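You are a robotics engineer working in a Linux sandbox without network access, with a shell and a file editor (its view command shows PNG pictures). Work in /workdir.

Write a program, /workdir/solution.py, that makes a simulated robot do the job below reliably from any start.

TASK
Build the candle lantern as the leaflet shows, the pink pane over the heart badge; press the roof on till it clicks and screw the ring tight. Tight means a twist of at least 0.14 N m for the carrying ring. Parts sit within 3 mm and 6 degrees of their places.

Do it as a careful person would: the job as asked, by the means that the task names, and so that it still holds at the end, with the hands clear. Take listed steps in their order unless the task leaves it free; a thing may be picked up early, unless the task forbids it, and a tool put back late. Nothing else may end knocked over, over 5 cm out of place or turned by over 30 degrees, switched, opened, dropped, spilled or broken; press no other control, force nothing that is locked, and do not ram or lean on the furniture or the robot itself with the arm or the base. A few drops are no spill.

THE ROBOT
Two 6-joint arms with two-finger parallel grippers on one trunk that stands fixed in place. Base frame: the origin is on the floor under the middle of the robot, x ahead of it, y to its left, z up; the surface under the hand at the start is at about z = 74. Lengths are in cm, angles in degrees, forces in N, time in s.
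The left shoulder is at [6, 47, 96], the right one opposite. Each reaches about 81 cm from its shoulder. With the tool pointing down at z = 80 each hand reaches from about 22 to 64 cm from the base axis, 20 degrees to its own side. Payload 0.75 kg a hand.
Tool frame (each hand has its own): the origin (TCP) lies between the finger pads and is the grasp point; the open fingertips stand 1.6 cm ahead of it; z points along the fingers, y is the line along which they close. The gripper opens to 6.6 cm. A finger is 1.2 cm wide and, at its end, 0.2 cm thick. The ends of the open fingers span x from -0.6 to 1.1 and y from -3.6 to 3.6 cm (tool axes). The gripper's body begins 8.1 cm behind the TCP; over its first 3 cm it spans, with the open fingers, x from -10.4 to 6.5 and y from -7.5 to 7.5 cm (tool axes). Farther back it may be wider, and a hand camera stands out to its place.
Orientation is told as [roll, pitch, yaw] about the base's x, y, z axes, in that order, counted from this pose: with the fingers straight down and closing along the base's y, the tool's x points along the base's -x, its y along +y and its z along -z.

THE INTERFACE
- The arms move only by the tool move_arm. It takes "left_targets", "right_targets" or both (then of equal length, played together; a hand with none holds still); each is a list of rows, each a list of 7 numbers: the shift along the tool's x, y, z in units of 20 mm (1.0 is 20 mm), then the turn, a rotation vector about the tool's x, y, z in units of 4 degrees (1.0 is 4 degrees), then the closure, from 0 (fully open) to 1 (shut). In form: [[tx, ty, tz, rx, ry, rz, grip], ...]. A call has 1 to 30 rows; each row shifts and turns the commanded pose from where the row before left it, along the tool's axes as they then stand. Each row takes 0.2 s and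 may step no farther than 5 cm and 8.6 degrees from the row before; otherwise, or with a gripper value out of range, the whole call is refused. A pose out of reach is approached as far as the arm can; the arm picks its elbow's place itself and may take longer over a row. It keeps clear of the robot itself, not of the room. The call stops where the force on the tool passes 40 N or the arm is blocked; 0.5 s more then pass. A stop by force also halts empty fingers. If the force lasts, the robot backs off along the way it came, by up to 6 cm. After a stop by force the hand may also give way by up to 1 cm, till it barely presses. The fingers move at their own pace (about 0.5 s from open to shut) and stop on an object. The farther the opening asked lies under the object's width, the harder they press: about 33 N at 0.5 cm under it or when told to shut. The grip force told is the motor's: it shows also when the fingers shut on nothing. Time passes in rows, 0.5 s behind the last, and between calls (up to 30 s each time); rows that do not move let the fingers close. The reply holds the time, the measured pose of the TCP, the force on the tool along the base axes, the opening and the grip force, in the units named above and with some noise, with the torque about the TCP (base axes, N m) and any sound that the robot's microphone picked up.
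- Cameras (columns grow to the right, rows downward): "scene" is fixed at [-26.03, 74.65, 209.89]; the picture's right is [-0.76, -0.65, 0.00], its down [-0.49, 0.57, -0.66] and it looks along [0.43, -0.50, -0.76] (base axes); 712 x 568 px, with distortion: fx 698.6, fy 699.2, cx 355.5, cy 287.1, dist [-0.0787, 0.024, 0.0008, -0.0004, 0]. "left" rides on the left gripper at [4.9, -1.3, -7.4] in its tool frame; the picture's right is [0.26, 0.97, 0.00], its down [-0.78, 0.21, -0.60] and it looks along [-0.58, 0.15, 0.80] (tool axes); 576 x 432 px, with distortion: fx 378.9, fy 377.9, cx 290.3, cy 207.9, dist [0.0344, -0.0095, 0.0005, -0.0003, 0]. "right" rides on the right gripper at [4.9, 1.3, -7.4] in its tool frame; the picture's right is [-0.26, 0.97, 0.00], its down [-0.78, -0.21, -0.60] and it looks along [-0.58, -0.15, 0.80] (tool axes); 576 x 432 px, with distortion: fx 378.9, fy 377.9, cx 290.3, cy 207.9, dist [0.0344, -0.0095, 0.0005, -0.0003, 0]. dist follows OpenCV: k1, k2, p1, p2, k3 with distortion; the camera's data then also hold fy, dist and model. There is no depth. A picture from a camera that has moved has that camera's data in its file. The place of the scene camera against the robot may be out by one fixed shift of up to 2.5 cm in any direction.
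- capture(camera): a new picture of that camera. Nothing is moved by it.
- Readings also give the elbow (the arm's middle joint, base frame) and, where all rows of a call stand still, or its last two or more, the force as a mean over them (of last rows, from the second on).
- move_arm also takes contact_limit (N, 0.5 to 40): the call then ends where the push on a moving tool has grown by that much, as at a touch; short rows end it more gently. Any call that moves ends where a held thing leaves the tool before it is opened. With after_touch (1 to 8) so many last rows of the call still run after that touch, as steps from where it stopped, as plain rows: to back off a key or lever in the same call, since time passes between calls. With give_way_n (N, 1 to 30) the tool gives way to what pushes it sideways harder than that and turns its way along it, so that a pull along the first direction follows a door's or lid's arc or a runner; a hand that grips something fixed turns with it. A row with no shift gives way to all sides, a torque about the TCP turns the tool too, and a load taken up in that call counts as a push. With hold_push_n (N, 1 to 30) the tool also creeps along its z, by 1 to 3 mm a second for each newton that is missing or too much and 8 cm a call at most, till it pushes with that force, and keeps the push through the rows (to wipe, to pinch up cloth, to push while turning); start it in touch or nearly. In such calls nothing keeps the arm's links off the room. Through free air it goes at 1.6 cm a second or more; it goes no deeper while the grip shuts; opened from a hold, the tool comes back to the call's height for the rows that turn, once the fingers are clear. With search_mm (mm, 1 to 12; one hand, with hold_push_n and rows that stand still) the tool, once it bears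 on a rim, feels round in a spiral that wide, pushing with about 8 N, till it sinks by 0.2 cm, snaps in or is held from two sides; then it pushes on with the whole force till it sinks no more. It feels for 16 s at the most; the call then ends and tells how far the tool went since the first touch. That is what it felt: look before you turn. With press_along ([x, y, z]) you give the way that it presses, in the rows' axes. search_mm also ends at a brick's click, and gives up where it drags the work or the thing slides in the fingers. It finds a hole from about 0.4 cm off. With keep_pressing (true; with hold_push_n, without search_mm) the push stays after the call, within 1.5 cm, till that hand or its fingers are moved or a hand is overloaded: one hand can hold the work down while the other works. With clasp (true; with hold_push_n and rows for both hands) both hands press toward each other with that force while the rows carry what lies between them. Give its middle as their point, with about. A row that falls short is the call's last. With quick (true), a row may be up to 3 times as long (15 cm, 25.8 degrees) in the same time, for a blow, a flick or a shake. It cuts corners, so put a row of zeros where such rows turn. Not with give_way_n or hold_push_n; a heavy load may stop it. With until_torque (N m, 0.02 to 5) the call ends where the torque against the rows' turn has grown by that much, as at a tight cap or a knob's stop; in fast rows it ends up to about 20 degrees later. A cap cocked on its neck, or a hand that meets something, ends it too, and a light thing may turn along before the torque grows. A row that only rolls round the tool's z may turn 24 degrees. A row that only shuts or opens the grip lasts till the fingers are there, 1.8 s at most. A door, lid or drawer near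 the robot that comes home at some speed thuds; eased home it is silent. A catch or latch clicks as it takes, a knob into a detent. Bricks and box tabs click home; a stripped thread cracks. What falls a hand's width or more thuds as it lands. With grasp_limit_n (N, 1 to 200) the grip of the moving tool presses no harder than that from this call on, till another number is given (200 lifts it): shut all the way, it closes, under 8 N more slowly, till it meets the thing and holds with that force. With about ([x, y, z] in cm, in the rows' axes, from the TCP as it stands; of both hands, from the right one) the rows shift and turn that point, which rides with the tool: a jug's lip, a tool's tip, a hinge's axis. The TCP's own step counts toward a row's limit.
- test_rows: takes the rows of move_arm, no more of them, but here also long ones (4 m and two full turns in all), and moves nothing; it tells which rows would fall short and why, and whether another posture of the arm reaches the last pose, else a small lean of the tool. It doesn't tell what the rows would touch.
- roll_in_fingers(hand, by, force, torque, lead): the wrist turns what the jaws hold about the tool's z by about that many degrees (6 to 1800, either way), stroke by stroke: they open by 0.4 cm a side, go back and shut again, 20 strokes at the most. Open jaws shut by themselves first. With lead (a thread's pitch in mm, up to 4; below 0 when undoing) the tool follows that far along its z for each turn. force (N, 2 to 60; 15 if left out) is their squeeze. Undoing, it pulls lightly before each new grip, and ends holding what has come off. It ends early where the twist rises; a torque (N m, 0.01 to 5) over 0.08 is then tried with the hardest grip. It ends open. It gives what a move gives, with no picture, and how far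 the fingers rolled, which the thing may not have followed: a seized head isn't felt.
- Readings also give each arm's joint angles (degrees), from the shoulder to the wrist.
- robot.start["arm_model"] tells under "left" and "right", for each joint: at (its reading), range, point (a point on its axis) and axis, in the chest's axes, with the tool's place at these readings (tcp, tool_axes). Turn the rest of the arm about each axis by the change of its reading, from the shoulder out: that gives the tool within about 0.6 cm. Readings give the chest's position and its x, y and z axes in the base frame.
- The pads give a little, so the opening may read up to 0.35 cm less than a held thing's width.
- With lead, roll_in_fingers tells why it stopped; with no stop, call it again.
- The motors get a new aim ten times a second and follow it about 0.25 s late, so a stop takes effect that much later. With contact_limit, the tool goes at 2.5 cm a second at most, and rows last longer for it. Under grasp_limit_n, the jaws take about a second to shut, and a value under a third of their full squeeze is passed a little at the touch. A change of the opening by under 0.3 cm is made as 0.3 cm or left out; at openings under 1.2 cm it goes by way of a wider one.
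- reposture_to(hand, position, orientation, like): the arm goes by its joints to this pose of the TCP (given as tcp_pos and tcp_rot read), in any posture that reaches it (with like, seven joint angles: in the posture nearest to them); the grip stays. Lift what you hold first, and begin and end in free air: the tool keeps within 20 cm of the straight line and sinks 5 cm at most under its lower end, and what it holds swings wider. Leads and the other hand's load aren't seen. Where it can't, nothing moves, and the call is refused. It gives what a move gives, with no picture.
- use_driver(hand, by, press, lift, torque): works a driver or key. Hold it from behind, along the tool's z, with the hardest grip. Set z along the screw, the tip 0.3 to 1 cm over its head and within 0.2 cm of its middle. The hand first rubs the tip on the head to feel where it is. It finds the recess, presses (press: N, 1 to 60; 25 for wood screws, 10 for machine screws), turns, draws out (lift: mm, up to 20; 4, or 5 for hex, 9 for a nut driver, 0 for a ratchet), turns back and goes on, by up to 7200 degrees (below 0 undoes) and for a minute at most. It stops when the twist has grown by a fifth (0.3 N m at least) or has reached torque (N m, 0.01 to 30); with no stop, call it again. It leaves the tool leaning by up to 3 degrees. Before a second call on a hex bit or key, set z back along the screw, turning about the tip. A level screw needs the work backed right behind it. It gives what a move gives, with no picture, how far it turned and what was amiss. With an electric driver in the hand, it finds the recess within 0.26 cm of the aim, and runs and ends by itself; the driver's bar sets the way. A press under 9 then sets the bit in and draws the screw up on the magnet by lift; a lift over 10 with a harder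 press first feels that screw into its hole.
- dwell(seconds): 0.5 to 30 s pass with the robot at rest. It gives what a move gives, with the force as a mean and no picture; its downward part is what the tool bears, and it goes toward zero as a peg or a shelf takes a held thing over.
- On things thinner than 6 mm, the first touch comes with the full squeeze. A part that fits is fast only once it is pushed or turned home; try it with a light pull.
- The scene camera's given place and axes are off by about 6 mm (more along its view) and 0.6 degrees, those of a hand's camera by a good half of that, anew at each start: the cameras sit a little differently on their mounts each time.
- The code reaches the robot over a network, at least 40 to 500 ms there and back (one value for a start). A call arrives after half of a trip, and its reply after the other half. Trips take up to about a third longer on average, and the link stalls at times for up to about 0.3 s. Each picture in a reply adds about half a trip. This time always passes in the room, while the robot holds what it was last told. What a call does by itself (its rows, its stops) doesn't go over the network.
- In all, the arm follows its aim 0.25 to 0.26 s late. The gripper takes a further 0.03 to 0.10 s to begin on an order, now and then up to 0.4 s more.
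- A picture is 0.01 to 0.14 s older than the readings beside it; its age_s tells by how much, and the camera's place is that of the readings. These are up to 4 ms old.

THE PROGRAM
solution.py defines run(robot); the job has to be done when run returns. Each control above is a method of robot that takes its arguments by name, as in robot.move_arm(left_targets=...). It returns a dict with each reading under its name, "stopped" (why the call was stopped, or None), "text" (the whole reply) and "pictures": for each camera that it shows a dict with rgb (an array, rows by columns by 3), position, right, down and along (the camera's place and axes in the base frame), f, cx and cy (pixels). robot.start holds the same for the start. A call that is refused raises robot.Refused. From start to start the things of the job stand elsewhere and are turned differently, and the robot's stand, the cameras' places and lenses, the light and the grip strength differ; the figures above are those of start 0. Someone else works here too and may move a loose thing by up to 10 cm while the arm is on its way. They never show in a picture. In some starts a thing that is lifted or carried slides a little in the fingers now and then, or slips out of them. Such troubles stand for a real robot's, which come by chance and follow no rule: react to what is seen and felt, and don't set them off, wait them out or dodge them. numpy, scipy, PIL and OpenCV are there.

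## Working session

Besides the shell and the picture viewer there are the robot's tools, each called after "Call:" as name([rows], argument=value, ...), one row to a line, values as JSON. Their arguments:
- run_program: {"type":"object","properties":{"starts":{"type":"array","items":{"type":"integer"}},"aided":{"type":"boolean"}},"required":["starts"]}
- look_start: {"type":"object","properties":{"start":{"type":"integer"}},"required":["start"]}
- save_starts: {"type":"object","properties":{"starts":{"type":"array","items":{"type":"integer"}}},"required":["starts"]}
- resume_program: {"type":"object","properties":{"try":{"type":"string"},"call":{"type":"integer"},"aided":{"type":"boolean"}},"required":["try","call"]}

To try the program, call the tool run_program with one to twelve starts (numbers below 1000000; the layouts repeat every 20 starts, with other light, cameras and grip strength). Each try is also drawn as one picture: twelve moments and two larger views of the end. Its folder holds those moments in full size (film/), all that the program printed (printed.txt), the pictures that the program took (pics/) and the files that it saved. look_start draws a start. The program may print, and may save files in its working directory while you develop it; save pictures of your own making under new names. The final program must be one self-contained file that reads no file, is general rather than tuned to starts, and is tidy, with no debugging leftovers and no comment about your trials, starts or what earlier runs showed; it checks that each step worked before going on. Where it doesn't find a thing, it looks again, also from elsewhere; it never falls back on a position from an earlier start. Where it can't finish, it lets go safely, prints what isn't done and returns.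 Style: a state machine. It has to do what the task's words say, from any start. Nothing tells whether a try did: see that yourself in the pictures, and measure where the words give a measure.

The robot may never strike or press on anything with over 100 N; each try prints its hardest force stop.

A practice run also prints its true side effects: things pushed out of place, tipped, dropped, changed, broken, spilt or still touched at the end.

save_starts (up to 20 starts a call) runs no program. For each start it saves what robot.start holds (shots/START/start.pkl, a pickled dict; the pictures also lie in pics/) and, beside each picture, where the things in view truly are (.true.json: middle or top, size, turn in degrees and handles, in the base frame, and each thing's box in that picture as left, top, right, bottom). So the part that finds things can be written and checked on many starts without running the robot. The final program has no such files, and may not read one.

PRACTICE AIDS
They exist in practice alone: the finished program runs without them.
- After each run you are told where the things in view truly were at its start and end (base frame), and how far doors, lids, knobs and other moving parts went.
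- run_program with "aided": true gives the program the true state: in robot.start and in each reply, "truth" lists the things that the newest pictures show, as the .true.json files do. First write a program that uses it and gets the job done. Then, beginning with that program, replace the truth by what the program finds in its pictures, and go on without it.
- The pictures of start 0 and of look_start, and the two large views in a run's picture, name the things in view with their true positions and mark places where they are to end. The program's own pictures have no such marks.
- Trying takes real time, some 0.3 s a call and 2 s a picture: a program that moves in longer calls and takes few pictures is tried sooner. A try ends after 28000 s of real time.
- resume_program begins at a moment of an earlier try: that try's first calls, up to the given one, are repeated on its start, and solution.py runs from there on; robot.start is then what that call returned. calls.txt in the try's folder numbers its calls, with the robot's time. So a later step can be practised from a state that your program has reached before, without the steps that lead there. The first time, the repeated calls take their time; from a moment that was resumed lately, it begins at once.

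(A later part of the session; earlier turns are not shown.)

```bash
cd /workdir && ls && wc -l src/*.py && cat build.py dev_main.py lg.sh
```

```text
build.py
cal.pkl
dev.py
dev_main.py
ds.py
dv.py
lg.sh
mont.py
o0.txt
o1.txt
off.py
old
p1.py
p2.py
pics
probe3.py
probe4.py
runs
shots
solution.py
src
start0
t1.txt
t11.py
t12.py
v
  110 src/a_geom.py
  352 src/b_vision.py
  139 src/c_arm.py
   65 src/d_bodies.py
  218 src/e_things.py
  258 src/f_rig.py
  250 src/g_eyes.py
  148 src/h_hands.py
  293 src/i_job.py
   42 src/probe_base.py
 1875 total
"""build.py final | dev [resume.pkl [state]] [+extra.py]"""
import sys,glob
src=''.join(open(p).read() for p in sorted(glob.glob('/workdir/src/[a-z]_*.py')))
a=sys.argv[1:]; extra=[x[1:] for x in a if x[0]=='+']; a=[x for x in a if x[0]!='+']+[None,None]
if a[0]=='final': src=''.join(l for l in src.splitlines(True) if not l.rstrip().endswith('# DBG'))
else: src+=''.join(open(x).read() for x in extra)+'\nRESUME,RESUME_STATE,KEEP=%r,%r,False\n'%(a[1] and '/workdir/'+a[1],a[2])+open('/workdir/dev_main.py').read()
compile(src,'s','exec'); open('/workdir/solution.py','w').write(src)


import pickle, os, time, traceback
np.set_printoptions(precision=2, suppress=True, linewidth=200)
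LOG = []
class Counted:
    def __init__(self, robot):
        self._r, self.calls, self.t, self.truth = robot, 0, 0.0, {}
        self.start, self.Refused = robot.start, robot.Refused
    def __getattr__(self, name):
        f = getattr(self._r, name)
        def call(**k):
            self.calls += 1
            r = f(**k)
            self.t = r.get('time_s', self.t)
            if name != 'capture': LOG.append((self.calls, name, k, {q: v for q, v in r.items() if q != 'pictures'}))
            for t in r.get('truth', []): self.truth[t['name']] = t
            if r.get('stopped') or any('sound' in q or 'heard' in q or 'reach' in q for q in r): debug('REPLY', name, r.get('stopped'), {q: v for q, v in r.items() if 'sound' in q or 'heard' in q or 'reach' in q})
            if name == 'capture' and KEEP: pickle.dump(r['pictures'], open('cap_%03d.pkl' % self.calls, 'wb'))
            return r
        return call
def fmt(v):
    if isinstance(v, np.ndarray) and v.shape == (4, 4): return '<%.2f %.2f %.2f y%.1f t%.1f>' % (*v[:3, 3], yaw_of(v), tilt_of(v))
    if isinstance(v, np.ndarray): return '[' + ' '.join('%.1f' % x if abs(x) > 1e-9 else '0' for x in v.ravel()) + ']'
    if isinstance(v, (float, np.floating)): return '%.2f' % v
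    if isinstance(v, (tuple, list)): return '(' + ' '.join(map(fmt, v)) + ')'
    return str(v)
def debug(*a):
    with open('dbg.txt', 'a') as f: f.write('%d %.0fs ' % (ROBOT.calls, ROBOT.t) + ' '.join(map(fmt, a)) + '\n')
def snap(tag, p, items):
    s = 1.5
    im = cv2.resize(p.raw[..., ::-1], None, fx=s, fy=s, interpolation=cv2.INTER_CUBIC); im = np.clip((im / 255.) ** .75 * 265, 0, 255).astype(np.uint8)
    for th, T in items:
        P, O, _ = outline(th.shape, apply(inv(T), p.eye), 5 / 380)
        for u in p.project(apply(T, P)):
            if np.abs(u).max() < 3000: cv2.circle(im, tuple(np.round(((u + .5) * s - .5) * 16).astype(int).tolist()), 9, (0, 0, 255) if p.shows(u) else (255, 100, 0), -1, cv2.LINE_AA, 4)
    k = 0
    while os.path.exists('s%03d%s_%s.jpg' % (ROBOT.calls, 'abcdefghij'[k], tag)): k += 1
    name = 's%03d%s_%s' % (ROBOT.calls, 'abcdefghij'[k], tag)
    cv2.imwrite(name + '.jpg', im[::-1, ::-1], [1, 88])
    pickle.dump(({q: v for q, v in p.__dict__.items() if q not in ('arm', 'maps')}, [(t.name, T) for t, T in items], {n: t.place for n, t in JOB.things.items()}), open(name + '.pkl', 'wb'))
def plain(o):
    def enc(v):
        if isinstance(v, Thing): return ('T', v.name)
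        if isinstance(v, Grasp): return ('G', v.__dict__)
        return v
    ok = lambda v: isinstance(v, (np.ndarray, float, int, str, Thing, Grasp, np.floating)) or v is None or (isinstance(v, list) and all(isinstance(x, (np.ndarray, str, float)) for x in v))
    return {k: enc(v) for k, v in o.__dict__.items() if ok(v)}
def parts(job): return dict(job=job, rig=job.rig, left=job.left, right=job.right, eyes=job.eyes, cal=job.eyes.calibration, hands=job.hands)
def checkpoint(job, state):
    if state.__name__ == 'pick_step': return
    debug('== STATE', state.__name__)
    S = {k: plain(o) for k, o in parts(job).items()}
    S['things'] = {n: (t.place, t.holder and t.holder.name) for n, t in job.things.items()}; S['state'] = state.__name__; S['calls'] = ROBOT.calls
    S['start'] = {k: v for k, v in ROBOT.start.items()}
    if ROBOT.calls: pickle.dump(S, open('state_%d.pkl' % ROBOT.calls, 'wb'))
def restore(job, S):
    for k, o in parts(job).items():
        for a, v in S[k].items():
            if isinstance(v, tuple) and v[0] == 'T': v = job.things[v[1]]
            elif isinstance(v, tuple) and v[0] == 'G': g = Grasp(None, 0, 0); g.__dict__.update(v[1]); v = g
            setattr(o, a, v)
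    for n, (p, f) in S['things'].items():
        job.things[n].place = p
        if isinstance(f, str): job.things[n].fit_to(job.things[f], p)
def resume(job, state):
    global JOB; JOB = job
    if not RESUME: return state
    restore(job, SAVED)
    return getattr(job, RESUME_STATE or SAVED['state'])
run_job = run
def run(robot):
    global ROBOT, SAVED
    ROBOT = Counted(robot)
    if RESUME:
        SAVED = pickle.load(open(RESUME, 'rb')); ROBOT.start = SAVED['start']; ROBOT.calls = SAVED['calls']
    try: run_job(ROBOT)
    except Exception:
        debug(traceback.format_exc()); print(traceback.format_exc()[-200:])
    pickle.dump(LOG, open('log.pkl', 'wb'))
    print('calls', ROBOT.calls, 't %.0f' % ROBOT.t)
#!/bin/bash
# lg.sh run [from-call] [to-call]
grep -v "^ \|^Trace\|^$" runs/$1/dbg.txt | awk -v a=${2:-0} -v b=${3:-99999} '($1+0>=a && $1+0<=b) || $1 ~ /^</' | cut -c1-${W:-170}
```

```bash
cd /workdir && cat src/a_*.py src/c_*.py src/d_*.py
```

```text
import functools
import itertools

import cv2
import numpy as np
from scipy.spatial import ConvexHull
from scipy.spatial.transform import Rotation

# ----------------------------------------------------------------------------------------------
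# Poses (4 x 4 matrices; centimetres, and degrees at the interfaces)
# ----------------------------------------------------------------------------------------------
X, Y, Z = np.eye(3)
TOOL_DOWN = np.diag([-1.0, 1.0, -1.0])


def unit(v):
    v = np.asarray(v, float)
    return v / np.maximum(np.linalg.norm(v, axis=-1, keepdims=True), 1e-12)


def norm(v):
    return float(np.linalg.norm(v))


def wrap(angle, period=360.0):
    return (angle + period / 2) % period - period / 2


def rot(vector):
    """Rotation matrix of a rotation vector in radians."""
    return cv2.Rodrigues(np.asarray(vector, float))[0]


def rotvec(matrix):
    return Rotation.from_matrix(matrix[:3, :3]).as_rotvec()


def pose(rotation=None, position=(0.0, 0.0, 0.0)):
    out = np.eye(4)
    if rotation is not None:
        out[:3, :3] = rotation
    out[:3, 3] = position
    return out


def shift(x=0.0, y=0.0, z=0.0):
    return pose(None, (x, y, z))


def turn(axis, degrees):
    return pose(rot(np.asarray(axis, float) * np.radians(degrees)))


def inv(t):
    return pose(t[:3, :3].T, -t[:3, :3].T @ t[:3, 3])


def apply(t, points):
    return np.asarray(points, float) @ t[:3, :3].T + t[:3, 3]


def upright(x, y, z, yaw=0.0):
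    return shift(x, y, z) @ turn(Z, yaw)


def yaw_of(t):
    return float(np.degrees(np.arctan2(t[1, 0] - t[0, 1], t[0, 0] + t[1, 1])))


def angle_between(a, b):
    return float(np.degrees(np.arccos(np.clip(unit(a) @ unit(b), -1.0, 1.0))))


def tilt_of(t):
    return angle_between(t[:3, 2], Z)


def swing(a, b):
    """The smallest rotation that takes direction a to direction b."""
    return rot(unit(np.cross(a, b)) * np.radians(angle_between(a, b)))


def frame_from(z, y, position=(0.0, 0.0, 0.0)):
    z = unit(z)
    x = unit(np.cross(y, z))
    return pose(np.column_stack([x, np.cross(z, x), z]), position)


def gap(a, b):
    """Distance and angle between two poses."""
    return norm(a[:3, 3] - b[:3, 3]), float(np.degrees(norm(rotvec(inv(a) @ b))))


def blend(a, b, share):
    return pose(a[:3, :3] @ rot(share * rotvec(inv(a) @ b)), a[:3, 3] + share * (b[:3, 3] - a[:3, 3]))


def in_radians(step):
    return np.concatenate([step[:3], np.radians(step[3:])])


def nudge(t, step):
    """Pose t moved by a small shift and turn, both in the parent's axes, about its own origin."""
    return pose(rot(step[3:6]) @ t[:3, :3], t[:3, 3] + step[:3])


def offset(a, b):
    """The nudge that takes pose a to pose b."""
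    return np.concatenate([b[:3, 3] - a[:3, 3], rotvec(b[:3, :3] @ a[:3, :3].T)])



# ----------------------------------------------------------------------------------------------
# The arms. Joints: waist, shoulder, elbow, forearm roll, wrist bend, tool roll
# ----------------------------------------------------------------------------------------------
UPPER_ARM, FOREARM, HAND = np.array([5.955, 0.0, 30.0]), 30.0, 19.97
JOINT_RANGE = np.array([(-170, 170), (-100, 66), (30, 170), (-120, 120), (12, 122), (-171, 171)], float)
JOINT_PLAY = np.array([0.27, 0.66, 0.38, 0.22, 0.04, 0.27])
FULL_OPENING = 6.6


def links(shoulder, joints):
    """The poses after each joint, and last that of the tool."""
    out = [pose(None, shoulder)]
    for angle, axis, length in zip(joints, (Z, Y, Y, Z, Y, Z), (0 * Z, 0 * Z, UPPER_ARM, FOREARM * Z, 0 * Z, 0 * Z)):
        out.append(out[-1] @ pose(rot(axis * np.radians(angle)), length))
    return out[1:] + [out[-1] @ shift(z=HAND)]


def joints_for(shoulder, tool):
    """The joint angles for a tool pose, elbow up; a pose out of reach gives a straight elbow."""
    wrist = tool[:3, 3] - HAND * tool[:3, 2] - shoulder
    upper, lean = norm(UPPER_ARM), np.arctan2(UPPER_ARM[0], UPPER_ARM[2])
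    bend = np.arccos(np.clip((wrist @ wrist - upper ** 2 - FOREARM ** 2) / (2 * upper * FOREARM), -1.0, 1.0))
    waist = np.arctan2(wrist[1], wrist[0])
    lift = (np.arctan2(np.hypot(wrist[0], wrist[1]), wrist[2]) - lean
            - np.arctan2(FOREARM * np.sin(bend), upper + FOREARM * np.cos(bend)))
    rest = (rot(Z * waist) @ rot(Y * (lift + bend + lean))).T @ tool[:3, :3]
    return np.degrees([waist, lift, bend + lean, np.arctan2(rest[1, 2], rest[0, 2]),
                       np.arccos(np.clip(rest[2, 2], -1.0, 1.0)), np.arctan2(rest[2, 1], -rest[2, 0])])


def camera_pose(data):
    axes = np.column_stack([data["right"], data["down"], data["along"]])
    return pose(Rotation.from_matrix(axes).as_matrix(), data["position"])


class Arm:
    """One arm: what it reads, by how much that is wrong, and what it was last told."""

    def __init__(self, side, start):
        self.side = side
        self.shoulder = np.add(start["chest position"], start["arm_model"][side]["point"][1])
        self.error = np.zeros(12)  # joint offsets, shift of the shoulder, turn of the camera about the TCP
        self.read(start)
        self.command, self.grip = self.reading, 0.0
        self.bias, self.doubt = np.zeros(6), np.full(6, 4.0)  # of the command against the joints
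        self.nominal_mount = self.mount = inv(self.reading) @ camera_pose(start["pictures"][side])
        self.greys = []
        self.load, self.grasp = None, None  # the thing in the fingers, and how it was taken
        self.hold = np.eye(4)  # its pose in the tool's axes

    def read(self, reply):
        angles = Rotation.from_euler("xyz", reply[self.side + "_tcp_rot"], degrees=True)
        self.reading = pose(angles.as_matrix() @ TOOL_DOWN, reply[self.side + "_tcp_pos"])
        self.joints = joints_for(self.shoulder, self.reading)
        self.opening = reply[self.side + "_opening"]

    def true_links(self, joints, error=None):
        error = self.error if error is None else error
        return links(self.shoulder + error[6:9], joints + error[:6])

    def tool_at(self, joints):
        return self.true_links(joints)[-1]

    def camera_at(self, joints, error=None):
        error = self.error if error is None else error
        return self.true_links(joints, error)[-1] @ pose(rot(np.radians(error[9:]))) @ self.mount

    @property
    def tool(self):
        return self.tool_at(self.joints)

    def solve(self, tool):
        return joints_for(self.shoulder + self.error[6:9], tool) - self.error[:6]

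    @staticmethod
    def ease(joints):
        """How many degrees are left to the nearest end of a joint's useful range."""
        return float(np.min(np.minimum(joints - JOINT_RANGE[:, 0], JOINT_RANGE[:, 1] - joints)))

    def line(self, start, goal, step=2.0):
        """The joint path that takes the tool straight from one pose to another."""
        distance, angle = gap(start, goal)
        count = int(np.ceil(max(distance / step, angle / 6.0, 1e-9)))
        return [self.solve(blend(start, goal, (k + 1) / count)) for k in range(count)]

    def sweep(self, start, goal):
        """The path that takes the joints evenly from one posture to another."""
        distance, angle = gap(self.tool_at(start), self.tool_at(goal))
        count = int(np.ceil(max(distance / 3.0, angle / 7.0, np.abs(goal - start).max() / 7.5, 1e-9)))
        return [start + (goal - start) * (k + 1) / count for k in range(count)]

    def rows_to(self, joints):
        """The rows that take the command to a posture."""
        goal = links(self.shoulder, joints)[-1]
        distance, angle = gap(self.command, goal)
        count = int(np.ceil(max(distance / 4.8, angle / 8.4, 1e-9)))
        rows = []
        for left in range(count, 0, -1):
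            following = blend(self.command, goal, 1.0 / left)
            step = inv(self.command) @ following
            rows.append([*(step[:3, 3] / 2.0).tolist(), *(np.degrees(rotvec(step)) / 4.0).tolist(), self.grip])
            self.command = following
        return rows

    def rows_along(self, path):
        """Rows for a joint path: each joint is led by its friction's play, and left in the middle of it."""
        rows, before, sense = [], self.joints, np.zeros(6)
        for joints in path:
            sense = np.clip((joints - before) / 0.03, -1.0, 1.0)
            rows += self.rows_to(joints + self.bias + sense * JOINT_PLAY)
            before = joints
        rows += 2 * self.rows_to(path[-1] + self.bias + sense * JOINT_PLAY)
        return rows + self.rows_to(path[-1] + self.bias), sense

    def learn(self, start, goal, sense):
        """Takes a share of what each driven joint missed its goal by into the command's bias."""
        self.doubt += 0.05 + (np.abs(goal - start).max() / 15.0) ** 2
        share = self.doubt / (self.doubt + 1.0) * (np.abs(sense) > 0.99)
        self.bias += share * np.clip(goal - self.joints, -1.5, 1.5)
        self.doubt *= 1.0 - share

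    def restart(self):
        """After a call that was cut short, the command stands where the tool stands."""
        self.command = links(self.shoulder, self.joints + self.bias)[-1]
        self.doubt = np.full(6, 4.0)

    def trim(self, goal, tip):
        """The posture for a small correction of a point on the tool; the wrist alone does it where it can."""
        here = self.tool @ shift(*tip)
        scale = np.concatenate([[0.04, 0.04, 0.15], np.radians([0.6, 0.6, 0.4])])
        wanted = offset(here, goal @ shift(*tip)) / scale
        slopes = np.column_stack([offset(here, self.tool_at(self.joints + step) @ shift(*tip)) / scale
                                  for step in np.eye(6)[3:]])
        turns = np.linalg.lstsq(slopes, wanted, rcond=None)[0]
        if np.abs(wanted - slopes @ turns).max() < 0.8:
            return self.joints + np.concatenate([np.zeros(3), turns])
        return self.solve(goal)


# ----------------------------------------------------------------------------------------------
# Coarse bodies for keeping clear of things
# ----------------------------------------------------------------------------------------------
class Body:
    """A union of convex hulls, with points along their edges."""

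    def __init__(self, corner_sets, spacing=0.8):
        planes, skin = [], []
        for corners in corner_sets:
            hull = ConvexHull(corners)
            planes.append(np.unique(hull.equations.round(4) + 0.0, axis=0))
            for face, (triangle, neighbours) in enumerate(zip(hull.simplices, hull.neighbors)):
                for k, other in enumerate(neighbours):
                    if other > face and hull.equations[face, :3] @ hull.equations[other, :3] < 0.999:
                        a, b = corners[np.delete(triangle, k)]
                        skin.append(np.linspace(a, b, int(norm(b - a) / spacing) + 2))
        self.starts = np.cumsum([0] + [len(p) for p in planes[:-1]])
        self.planes, self.skin = np.concatenate(planes), np.unique(np.concatenate(skin).round(2), axis=0)
        self.middle = (self.skin.min(0) + self.skin.max(0)) / 2
        self.half = self.skin.max(0) - self.middle

    def distance(self, points, limit):
        points = points[(np.abs(points - self.middle) < self.half + limit).all(1)]
        if not len(points):
            return limit
        sides = points @ self.planes[:, :3].T + self.planes[:, 3]
        return min(limit, float(np.maximum.reduceat(sides, self.starts, axis=1).min()))


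def separation(first, second, limit):
    """How far two (body, place) pairs are apart, up to a limit."""
    (a, at_a), (b, at_b) = first, second
    if norm(apply(at_a, a.middle) - apply(at_b, b.middle)) > norm(a.half) + norm(b.half) + limit:
        return limit
    between = inv(at_a) @ at_b
    return b.distance(apply(inv(between), a.skin), a.distance(apply(between, b.skin), limit))


def both_fingers(corner_sets, opening):
    return [(corners + (0, opening / 2, 0)) * (1, side, 1) for side in (1, -1) for corners in corner_sets]


FINGER_ROOT = [(-2.04, 0.48, -4.07), (2.07, 0.3, -4.07), (-2.04, 2.27, -4.07), (2.07, 2.27, -4.07)]
FINGER_SEEN = np.concatenate([box((-0.165, 0.853), (0, 0.075), (1.6,)), FINGER_ROOT])
FINGER_FELT = np.concatenate([box((-0.6, 0.9), (0, 0.2), (1.6,)), FINGER_ROOT])
KNUCKLE = np.concatenate([box((-2.1, 2.1), (0.3, 2.3), (-4.0,)), box((-2.6, 2.62), (0.3, 2.3), (-4.9, -6.0)),
                          box((-2.0, 1.8), (0.3, 2.3), (-8.1,))])
PALM = [box((-2.8, 3.0), (-7.5, 7.5), (-11.1, -7.8)), box((3.0, 6.6), (-2.9, 2.9), (-10.5, -6.6)),
        box((-10.5, -2.0), (-2.6, 2.6), (-14.0, -8.0)), box((-3.5, 3.5), (-3.5, 3.5), (-23.0, -11.0))]
PALM_BODY, PALM_SHAPE = Body(PALM, 1.2), [Piece(corners, None) for corners in PALM]
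STAND_BODY = Body([box((0.0, 17.2), (-60.0, 60.0), (70.0, 84.3))], 1.0)
FOREARM_BODY = Body([box((-3.0, 3.0), (-3.5, 3.5), (-2.0, FOREARM))], 2.0)


@functools.lru_cache(None)
def finger_body(opening):
    return Body(both_fingers([FINGER_FELT, KNUCKLE], opening), 0.6)


@functools.lru_cache(None)
def finger_shape(opening):
    return ([Piece(corners, "black") for corners in both_fingers([FINGER_SEEN], opening)]
            + [Piece(corners, None) for corners in both_fingers([KNUCKLE], opening)])
```

```bash
cd /workdir && cat src/b_*.py
```

```text
# ----------------------------------------------------------------------------------------------
# Shapes: unions of convex pieces, each with a paint
# ----------------------------------------------------------------------------------------------
def box(xs, ys, zs):
    return np.array([(x, y, z) for x in xs for y in ys for z in zs], float)


def rounded_box(half_x, half_y, radius, levels):
    """A slab with round corners; levels are (inset, height) pairs."""
    arc = np.radians([0.0, 30.0, 60.0, 90.0])
    return np.array([(sx * (half_x - radius + (radius - inset) * np.cos(a)),
                      sy * (half_y - radius + (radius - inset) * np.sin(a)), z)
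                     for inset, z in levels for sx in (1, -1) for sy in (1, -1) for a in arc])


def lathe(profile, sides=36):
    """A body of revolution about z; the profile holds (radius, height) pairs."""
    angles = np.arange(sides) * 2 * np.pi / sides
    return np.array([(r * np.cos(a), r * np.sin(a), z) for r, z in profile for a in angles])


def torus(major, minor, height, pieces=20):
    """The convex pieces of a loop that stands in the x-z plane."""
    tube = np.arange(12) * np.pi / 6
    cuts = [[((major + minor * np.cos(t)) * np.cos(a), minor * np.sin(t),
              height + (major + minor * np.cos(t)) * np.sin(a)) for t in tube]
            for a in np.arange(pieces + 1) * 2 * np.pi / pieces]
    return [np.array(a + b) for a, b in zip(cuts, cuts[1:])]


class Piece:
    def __init__(self, corners, paint):
        self.corners, self.paint = np.asarray(corners, float), paint
        self.planes = np.unique(ConvexHull(self.corners).equations.round(4) + 0.0, axis=0)
        self.middle = self.corners.mean(0)
        self.radius = np.linalg.norm(self.corners - self.middle, axis=1).max()

    def moved(self, t, paint):
        return Piece(apply(t, self.corners), paint)

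    def entry(self, eye, rays):
        """How far along each unit ray from the eye the piece begins; infinite where it is missed."""
        out = np.full(len(rays), np.inf)
        to_middle = self.middle - eye
        near = (rays @ to_middle) ** 2 > to_middle @ to_middle - self.radius ** 2
        if near.any():
            slope = rays[near] @ self.planes[:, :3].T
            slope[slope == 0] = 1e-12
            cross = -(self.planes[:, :3] @ eye + self.planes[:, 3]) / slope
            enter = np.where(slope < 0, cross, 0.0).max(1)
            leave = np.where(slope > 0, cross, np.inf).min(1)
            out[near] = np.where(enter < leave, enter, np.inf)
        return out

    def distance(self, points):
        """A lower bound of the points' distance from the piece; negative inside it."""
        return (points @ self.planes[:, :3].T + self.planes[:, 3]).max(-1)


def outline(shape, eye, spacing):
    """Points on the visible outline of a shape, their outward directions and their paints.

    The eye is given in the shape's axes and the spacing is an angle. Pieces without a paint only hide others.
    """
    points, outward, paints = [], [], []
    for piece in shape:
        if piece.paint is None:
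            continue
        view = frame_from(piece.middle - eye, (0.31, 0.83, 0.47), eye)
        seen = apply(inv(view), piece.corners)
        if seen[:, 2].min() < 0.1:
            continue
        flat = seen[:, :2] / seen[:, 2:]
        order = cv2.convexHull((1e4 * flat).astype(np.float32), returnPoints=False).ravel()
        after = np.roll(order, -1)
        reach = np.concatenate([[0.0], np.cumsum(np.linalg.norm(flat[after] - flat[order], axis=1))])
        at = np.arange(spacing / 2, reach[-1], spacing)
        edge = np.searchsorted(reach, at, side="right") - 1
        start, end = piece.corners[order[edge]], piece.corners[after[edge]]
        share = (at - reach[edge]) / (reach[edge + 1] - reach[edge])
        normal = unit(np.cross(end - start, start - eye))
        points.append(start + share[:, None] * (end - start))
        outward.append(normal * np.sign(np.sum(normal * (start - piece.middle), axis=1))[:, None])
        paints += [piece.paint] * len(at)
    if not paints:
        return np.zeros((0, 3)), np.zeros((0, 3)), np.array([], str)
    points, outward, paints = np.concatenate(points), np.concatenate(outward), np.array(paints)
    depth = np.linalg.norm(points - eye, axis=1)
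    keep = np.ones(len(points), bool)
    for aside in (0.001, 0.008):
        rays = unit(unit(points - eye) + aside * outward)
        for piece in shape:
            entry = piece.entry(eye, rays)
            keep &= ~((entry < depth + 0.1) | (np.isfinite(entry) & (paints == piece.paint)))
    return points[keep], outward[keep], paints[keep]


# ----------------------------------------------------------------------------------------------
# Pictures and colours (colours are relative to the grey of the table)
# ----------------------------------------------------------------------------------------------
def ramp(value, zero, one):
    return np.clip((value - zero) / (one - zero), 0.0, 1.0)


def likeness(paint, rgb):
    """How much each colour looks like a paint, from 0 to 1."""
    r, g, b = rgb[..., 0], rgb[..., 1], rgb[..., 2]
    top = np.maximum(np.maximum(r, g), b) + 0.03
    spread = (top - 0.03 - np.minimum(np.minimum(r, g), b)) / top
    if paint == "black":
        return ramp(top, 0.72, 0.5) * ramp(spread * top, 0.14, 0.07)
    if paint == "brass":
        return ramp((g - b) / top, 0.27, 0.42) * ramp((r - g) / top, -0.02, 0.05) * ramp(top, 0.14, 0.24)
    if paint == "yellow":
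        return ramp((g - b) / top, 0.3, 0.45) * ramp((r - g) / top, 0.32, 0.24) * ramp((r - g) / top, -0.25, -0.1)
    if paint == "pink":
        return ramp((r - g) / top, 0.2, 0.35) * ramp((b - g) / top, -0.02, 0.08) * ramp(top, 0.2, 0.3)
    if paint == "green":
        return ramp((g - np.maximum(r, b)) / top, 0.08, 0.22) * ramp(top, 0.18, 0.28)
    if paint == "blue":
        return ramp((b - r) / top, 0.25, 0.45) * ramp((b - g) / top, 0.05, 0.2) * ramp(top, 0.2, 0.3)
    if paint == "red":
        return ramp((r - g) / top, 0.35, 0.5) * ramp((b - g) / top, -0.08, 0.0) * ramp(top, 0.25, 0.4)
    if paint == "wood":
        return ramp((r - g) / top, 0.1, 0.2) * ramp((g - b) / top, 0.03, 0.09) * ramp((g - b) / top, 0.42, 0.32)
    if paint == "cream":
        return (ramp((g - b) / top, 0.04, 0.085) * ramp((g - b) / top, 0.32, 0.24)
                * ramp(np.abs(r - g - 0.03 * top) / top, 0.12, 0.07) * ramp(top, 0.35, 0.5))
    return ramp(spread, 0.13, 0.07) * ramp(top, 0.52, 0.68)


def table_grey(rgb):
    """The commonest pale colour of a picture."""
    pixels = cv2.blur(rgb, (5, 5))[::5, ::5].reshape(-1, 3) + 1.0
    tint = np.log(pixels[:, [0, 2]] / pixels[:, [1]])
    pale = (pixels.mean(1) > 90) & (np.abs(tint).max(1) < 0.25)
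    if pale.sum() < 50:
        return np.full(3, 160.0)
    chosen, centre = pale, np.median(tint[pale], axis=0)
    for _ in range(5):
        away = np.abs(tint - centre).max(1)
        chosen = pale & (away <= max(0.03, np.percentile(away[pale], 10)))
        centre = tint[chosen].mean(0)
    return np.median(pixels[chosen], axis=0)


class Picture:
    """A camera picture with its lens, the camera's pose and a mask of what the hand hides."""

    def __init__(self, data, camera, grey):
        self.raw, self.camera, self.grey = data["rgb"], camera, np.asarray(grey, np.float32)
        self.focal = np.array([data["f"], data.get("fy", data["f"])], float)
        self.centre = np.array([data["cx"], data["cy"]], float)
        self.dist = np.array(data.get("dist", np.zeros(5)), float)
        self.blind = np.ones(self.raw.shape[:2], np.uint8)
        self.blind[3:-3, 3:-3] = 0
        self.maps = {}

    @property
    def eye(self):
        return self.camera[:3, 3]

    def project(self, points):
        """Pixels of points; those far out of view come out far outside the picture."""
        seen = apply(inv(self.camera), points)
        depth = np.maximum(seen[..., 2], 1e-3)
        x, y = seen[..., 0] / depth, seen[..., 1] / depth
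        k1, k2, p1, p2, k3 = self.dist
        r2 = np.minimum(x * x + y * y, 1.5)
        gain = 1 + r2 * (k1 + r2 * (k2 + r2 * k3))
        bent = np.stack([x * gain + 2 * p1 * x * y + p2 * (r2 + 2 * x * x),
                         y * gain + 2 * p2 * x * y + p1 * (r2 + 2 * y * y)], -1)
        bent[seen[..., 2] < 1e-3] = 50.0
        return np.clip(bent, -50.0, 50.0) * self.focal + self.centre

    def rays(self, pixels):
        lens = np.array([[self.focal[0], 0, self.centre[0]], [0, self.focal[1], self.centre[1]], [0, 0, 1]])
        flat = cv2.undistortPoints(np.array(pixels, float).reshape(-1, 1, 2), lens, self.dist).reshape(-1, 2)
        return unit(np.column_stack([flat, np.ones(len(flat))])) @ self.camera[:3, :3].T

    def at_height(self, pixels, z):
        rays = self.rays(pixels)
        return self.eye + rays * ((z - self.eye[2]) / np.minimum(rays[:, 2], -1e-3))[:, None]

    def colours(self, pixels):
        """Interpolated colours at a two-dimensional array of pixels."""
        pixels = pixels.astype(np.float32)
        return cv2.remap(self.raw.astype(np.float32), pixels[..., 0], pixels[..., 1], cv2.INTER_LINEAR,
                         borderMode=cv2.BORDER_REPLICATE) / self.grey

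    def paint_map(self, paint):
        if paint not in self.maps:
            painted = likeness(paint, cv2.GaussianBlur(self.raw.astype(np.float32), (0, 0), 1.0) / self.grey)
            self.maps[paint] = cv2.GaussianBlur(painted.astype(np.float32), (0, 0), 1.5)
        return self.maps[paint]

    def look_up(self, image, pixels):
        """The nearest values of an image; pixels outside it get those of its border."""
        index = np.rint(pixels).astype(int)
        return image[np.clip(index[..., 1], 0, image.shape[0] - 1), np.clip(index[..., 0], 0, image.shape[1] - 1)]

    def shows(self, pixels):
        return self.look_up(self.blind, pixels) == 0

    def cover(self, shape, place):
        """The mask of a shape at a place."""
        mask = np.zeros(self.blind.shape, np.uint8)
        for piece in shape:
            corners = apply(place, piece.corners)
            if len(corners) <= 24:
                shares = np.linspace(0.0, 0.5, 7)[:, None, None, None]
                corners = (corners[:, None] * shares + corners[None] * (1 - shares)).reshape(-1, 3)
            seen = apply(inv(self.camera), corners)
            corners = corners[np.hypot(seen[:, 0], seen[:, 1]) < 2.5 * seen[:, 2]]
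            if len(corners) > 2:
                cv2.fillConvexPoly(mask, cv2.convexHull(np.rint(self.project(corners)).astype(np.int32)), 1)
        return mask

    def hide(self, shape, place, margin):
        disc = cv2.getStructuringElement(cv2.MORPH_ELLIPSE, (2 * margin + 1, 2 * margin + 1))
        self.blind |= cv2.dilate(self.cover(shape, place), disc)


# ----------------------------------------------------------------------------------------------
# Fitting a shape's outline to the edges in pictures
# ----------------------------------------------------------------------------------------------
def hidden(points, eye, scenery):
    """Which points lie behind something of the scenery, a list of (shape, place) pairs."""
    out = np.zeros(len(points), bool)
    for shape, place in scenery:
        local, at = apply(inv(place), points), apply(inv(place), eye)
        rays, depth = unit(local - at), np.linalg.norm(local - at, axis=1)
        for piece in shape:
            out |= piece.entry(at, rays) < depth - 0.05
    return out


def match_edges(picture, shape, place, reach, scenery=()):
    """For each outline point in view: the point, the edge's normal, the edge's pixel, and if one was found."""
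    eye = apply(inv(place), picture.eye)
    points, outward, paints = outline(shape, eye, (4.0 if reach > 5 else 2.5) / picture.focal[0])
    pixels = picture.project(apply(place, points))
    normals = unit(picture.project(apply(place, points + 0.01 * outward)) - pixels)
    keep = picture.shows(pixels) & picture.shows(pixels + 3 * normals)
    keep[keep] = ~hidden(apply(place, points[keep]), picture.eye, scenery)
    points, paints, pixels, normals = points[keep], paints[keep], pixels[keep], normals[keep]
    if not len(points):
        return points, normals, pixels, np.zeros(0, bool)
    steps = np.arange(-reach - 5.0, reach + 5.25, 0.5)
    lines = pixels[:, None] + normals[:, None] * steps[:, None]
    along = normals[:, None, ::-1] * (1.0, -1.0)
    colours = sum(picture.colours(lines + side * along) for side in (-1.0, 0.0, 1.0)) / 3
    inside = np.zeros(colours.shape[:2])
    for paint in set(paints):
        inside[paints == paint] = likeness(paint, colours[paints == paint])
    total = np.cumsum(inside, axis=1)
    index = np.arange(10, len(steps) - 10)
    score = (total[:, index - 1] - total[:, index - 6] - total[:, index + 5] + total[:, index]) / 5
    score *= picture.shows(lines[:, index])
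    best = np.argmax(score * np.exp(-0.5 * (steps[index] / (1.5 * reach)) ** 2), axis=1)
    rows = np.arange(len(points))
    found = score[rows, best] > 0.3
    best = index[best]
    contrast = unit(colours[rows, best + 5] - colours[rows, best - 5])
    level = np.einsum("nkc,nc->nk", colours, contrast)
    near = best[:, None] + np.arange(-5, 6)
    slope = sum(level[rows[:, None], near + k] - level[rows[:, None], near - k] for k in (1, 2))
    peak = 1 + np.argmax(slope[:, 1:-1], axis=1)
    before, top, after = (slope[rows, peak + k] for k in (-1, 0, 1))
    fine = np.clip(0.5 * (after - before) / np.maximum(2 * top - before - after, 1e-6), -1.0, 1.0)
    return points, normals, pixels + normals * (steps[near[rows, peak]] + 0.5 * fine)[:, None], found


class Fit:
    """A pose, how well the outline there is backed by edges, and the information that they give about it."""

    def __init__(self, place, support, matched, information):
        self.place, self.support, self.matched, self.information = place, support, matched, information


def fit_shape(pictures, shape, guess, slack, reaches=(10, 6, 4, 3, 2), prior=None, scenery=()):
    """Moves a shape from a guessed pose onto its edges.

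    The slack gives how far the pose may stray from the prior (by default the guess) in the shape's own axes:
    three shifts and three turns.
    """
    place, prior = guess, guess if prior is None else prior
    axes = np.kron(np.eye(2), prior[:3, :3])
    spring = axes @ np.diag(1.0 / in_radians(slack) ** 2) @ axes.T
    information, misses, expected = np.zeros((6, 6)), np.zeros(0), 0
    for reach in reaches:
        matches = [(picture, *match_edges(picture, shape, place, reach, scenery)) for picture in pictures]
        expected = sum(len(found) for *_, found in matches)
        for scale in (reach / 2, reach / 4, reach / 5):
            slopes, misses = [], []
            for picture, points, normals, edges, found in matches:
                world, normal = apply(place, points[found]), normals[found]
                pixels = picture.project(world)
                pull = np.stack([np.sum((picture.project(world + 1e-3 * axis) - pixels) * normal, axis=1)
                                 for axis in np.eye(3)], 1) * 1e3
                slopes.append(np.column_stack([pull, np.cross(world - place[:3, 3], pull)]))
                misses.append(np.sum((edges[found] - pixels) * normal, axis=1))
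            slopes, misses = np.concatenate(slopes), np.concatenate(misses)
            weighted = slopes.T / (1 + (misses / scale) ** 2) / (1.0 + scale) ** 2
            information = weighted @ slopes
            place = nudge(place, np.linalg.solve(information + spring,
                                                 weighted @ misses + spring @ offset(place, prior)))
    matched = int(np.sum(np.abs(misses) < reaches[-1] / 2))
    return Fit(place, matched / max(expected, 1), matched, information)


def evidence(pictures, paint, points):
    """How much of a paint the pictures that show them have at some points, on average."""
    total, count = 0.0, 0.3
    for picture in pictures:
        pixels = picture.project(points)
        shown = picture.shows(pixels)
        total, count = total + picture.look_up(picture.paint_map(paint), pixels) * shown, count + shown
    return total / count


def seeds(pictures, paint, height, size, area, count):
    """The places at a height, within an area (x0, x1, y0, y1), round which most of a paint is seen."""
    grid = np.stack(np.meshgrid(np.arange(area[0], area[1], 0.4), np.arange(area[2], area[3], 0.4), [height]), -1)
    painted = evidence(pictures, paint, grid[:, :, 0]).astype(np.float32)
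    amount = cv2.GaussianBlur(painted, (0, 0), size / 3 / 0.4, borderType=cv2.BORDER_CONSTANT)
    peaks = np.argwhere((amount == cv2.dilate(amount, np.ones((7, 7)))) & (amount > 0.05))
    return [grid[row, column, 0] for row, column in sorted(peaks, key=lambda p: -amount[p[0], p[1]])[:count]]


def hunt(picture, shape, guesses, radius):
    """Slides each guessed pose over the table by up to a radius; returns (score, pose) pairs, best first."""
    results = []
    for guess in guesses:
        points, outward, paints = outline(shape, apply(inv(guess), picture.eye), 6.0 / picture.focal[0])
        if len(points) < 8:
            continue
        pixels = picture.project(apply(guess, points))
        normals = 2.5 * unit(picture.project(apply(guess, points + 0.01 * outward)) - pixels)
        span = radius * picture.focal[0] / norm(guess[:3, 3] - picture.eye)
        steps = np.linspace(-span, span, 2 * int(min(span / 2.5, 12)) + 1)
        slides = np.stack(np.meshgrid(steps, steps), -1).reshape(-1, 1, 2)
        score = np.zeros(len(slides))
        for paint in set(paints):
            at, normal, painted = pixels[paints == paint] + slides, normals[paints == paint], picture.paint_map(paint)
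            step = picture.look_up(painted, at - normal) - picture.look_up(painted, at + normal)
            score += np.sum(np.maximum(step, 0.0) * picture.shows(at), axis=1)
        middle = apply(guess, points.mean(0))
        moved = picture.at_height(picture.project(middle) + slides[np.argmax(score), 0], middle[2])[0]
        results.append((score.max() / len(points), pose(None, moved - middle) @ guess))
    return sorted(results, key=lambda result: -result[0])
```

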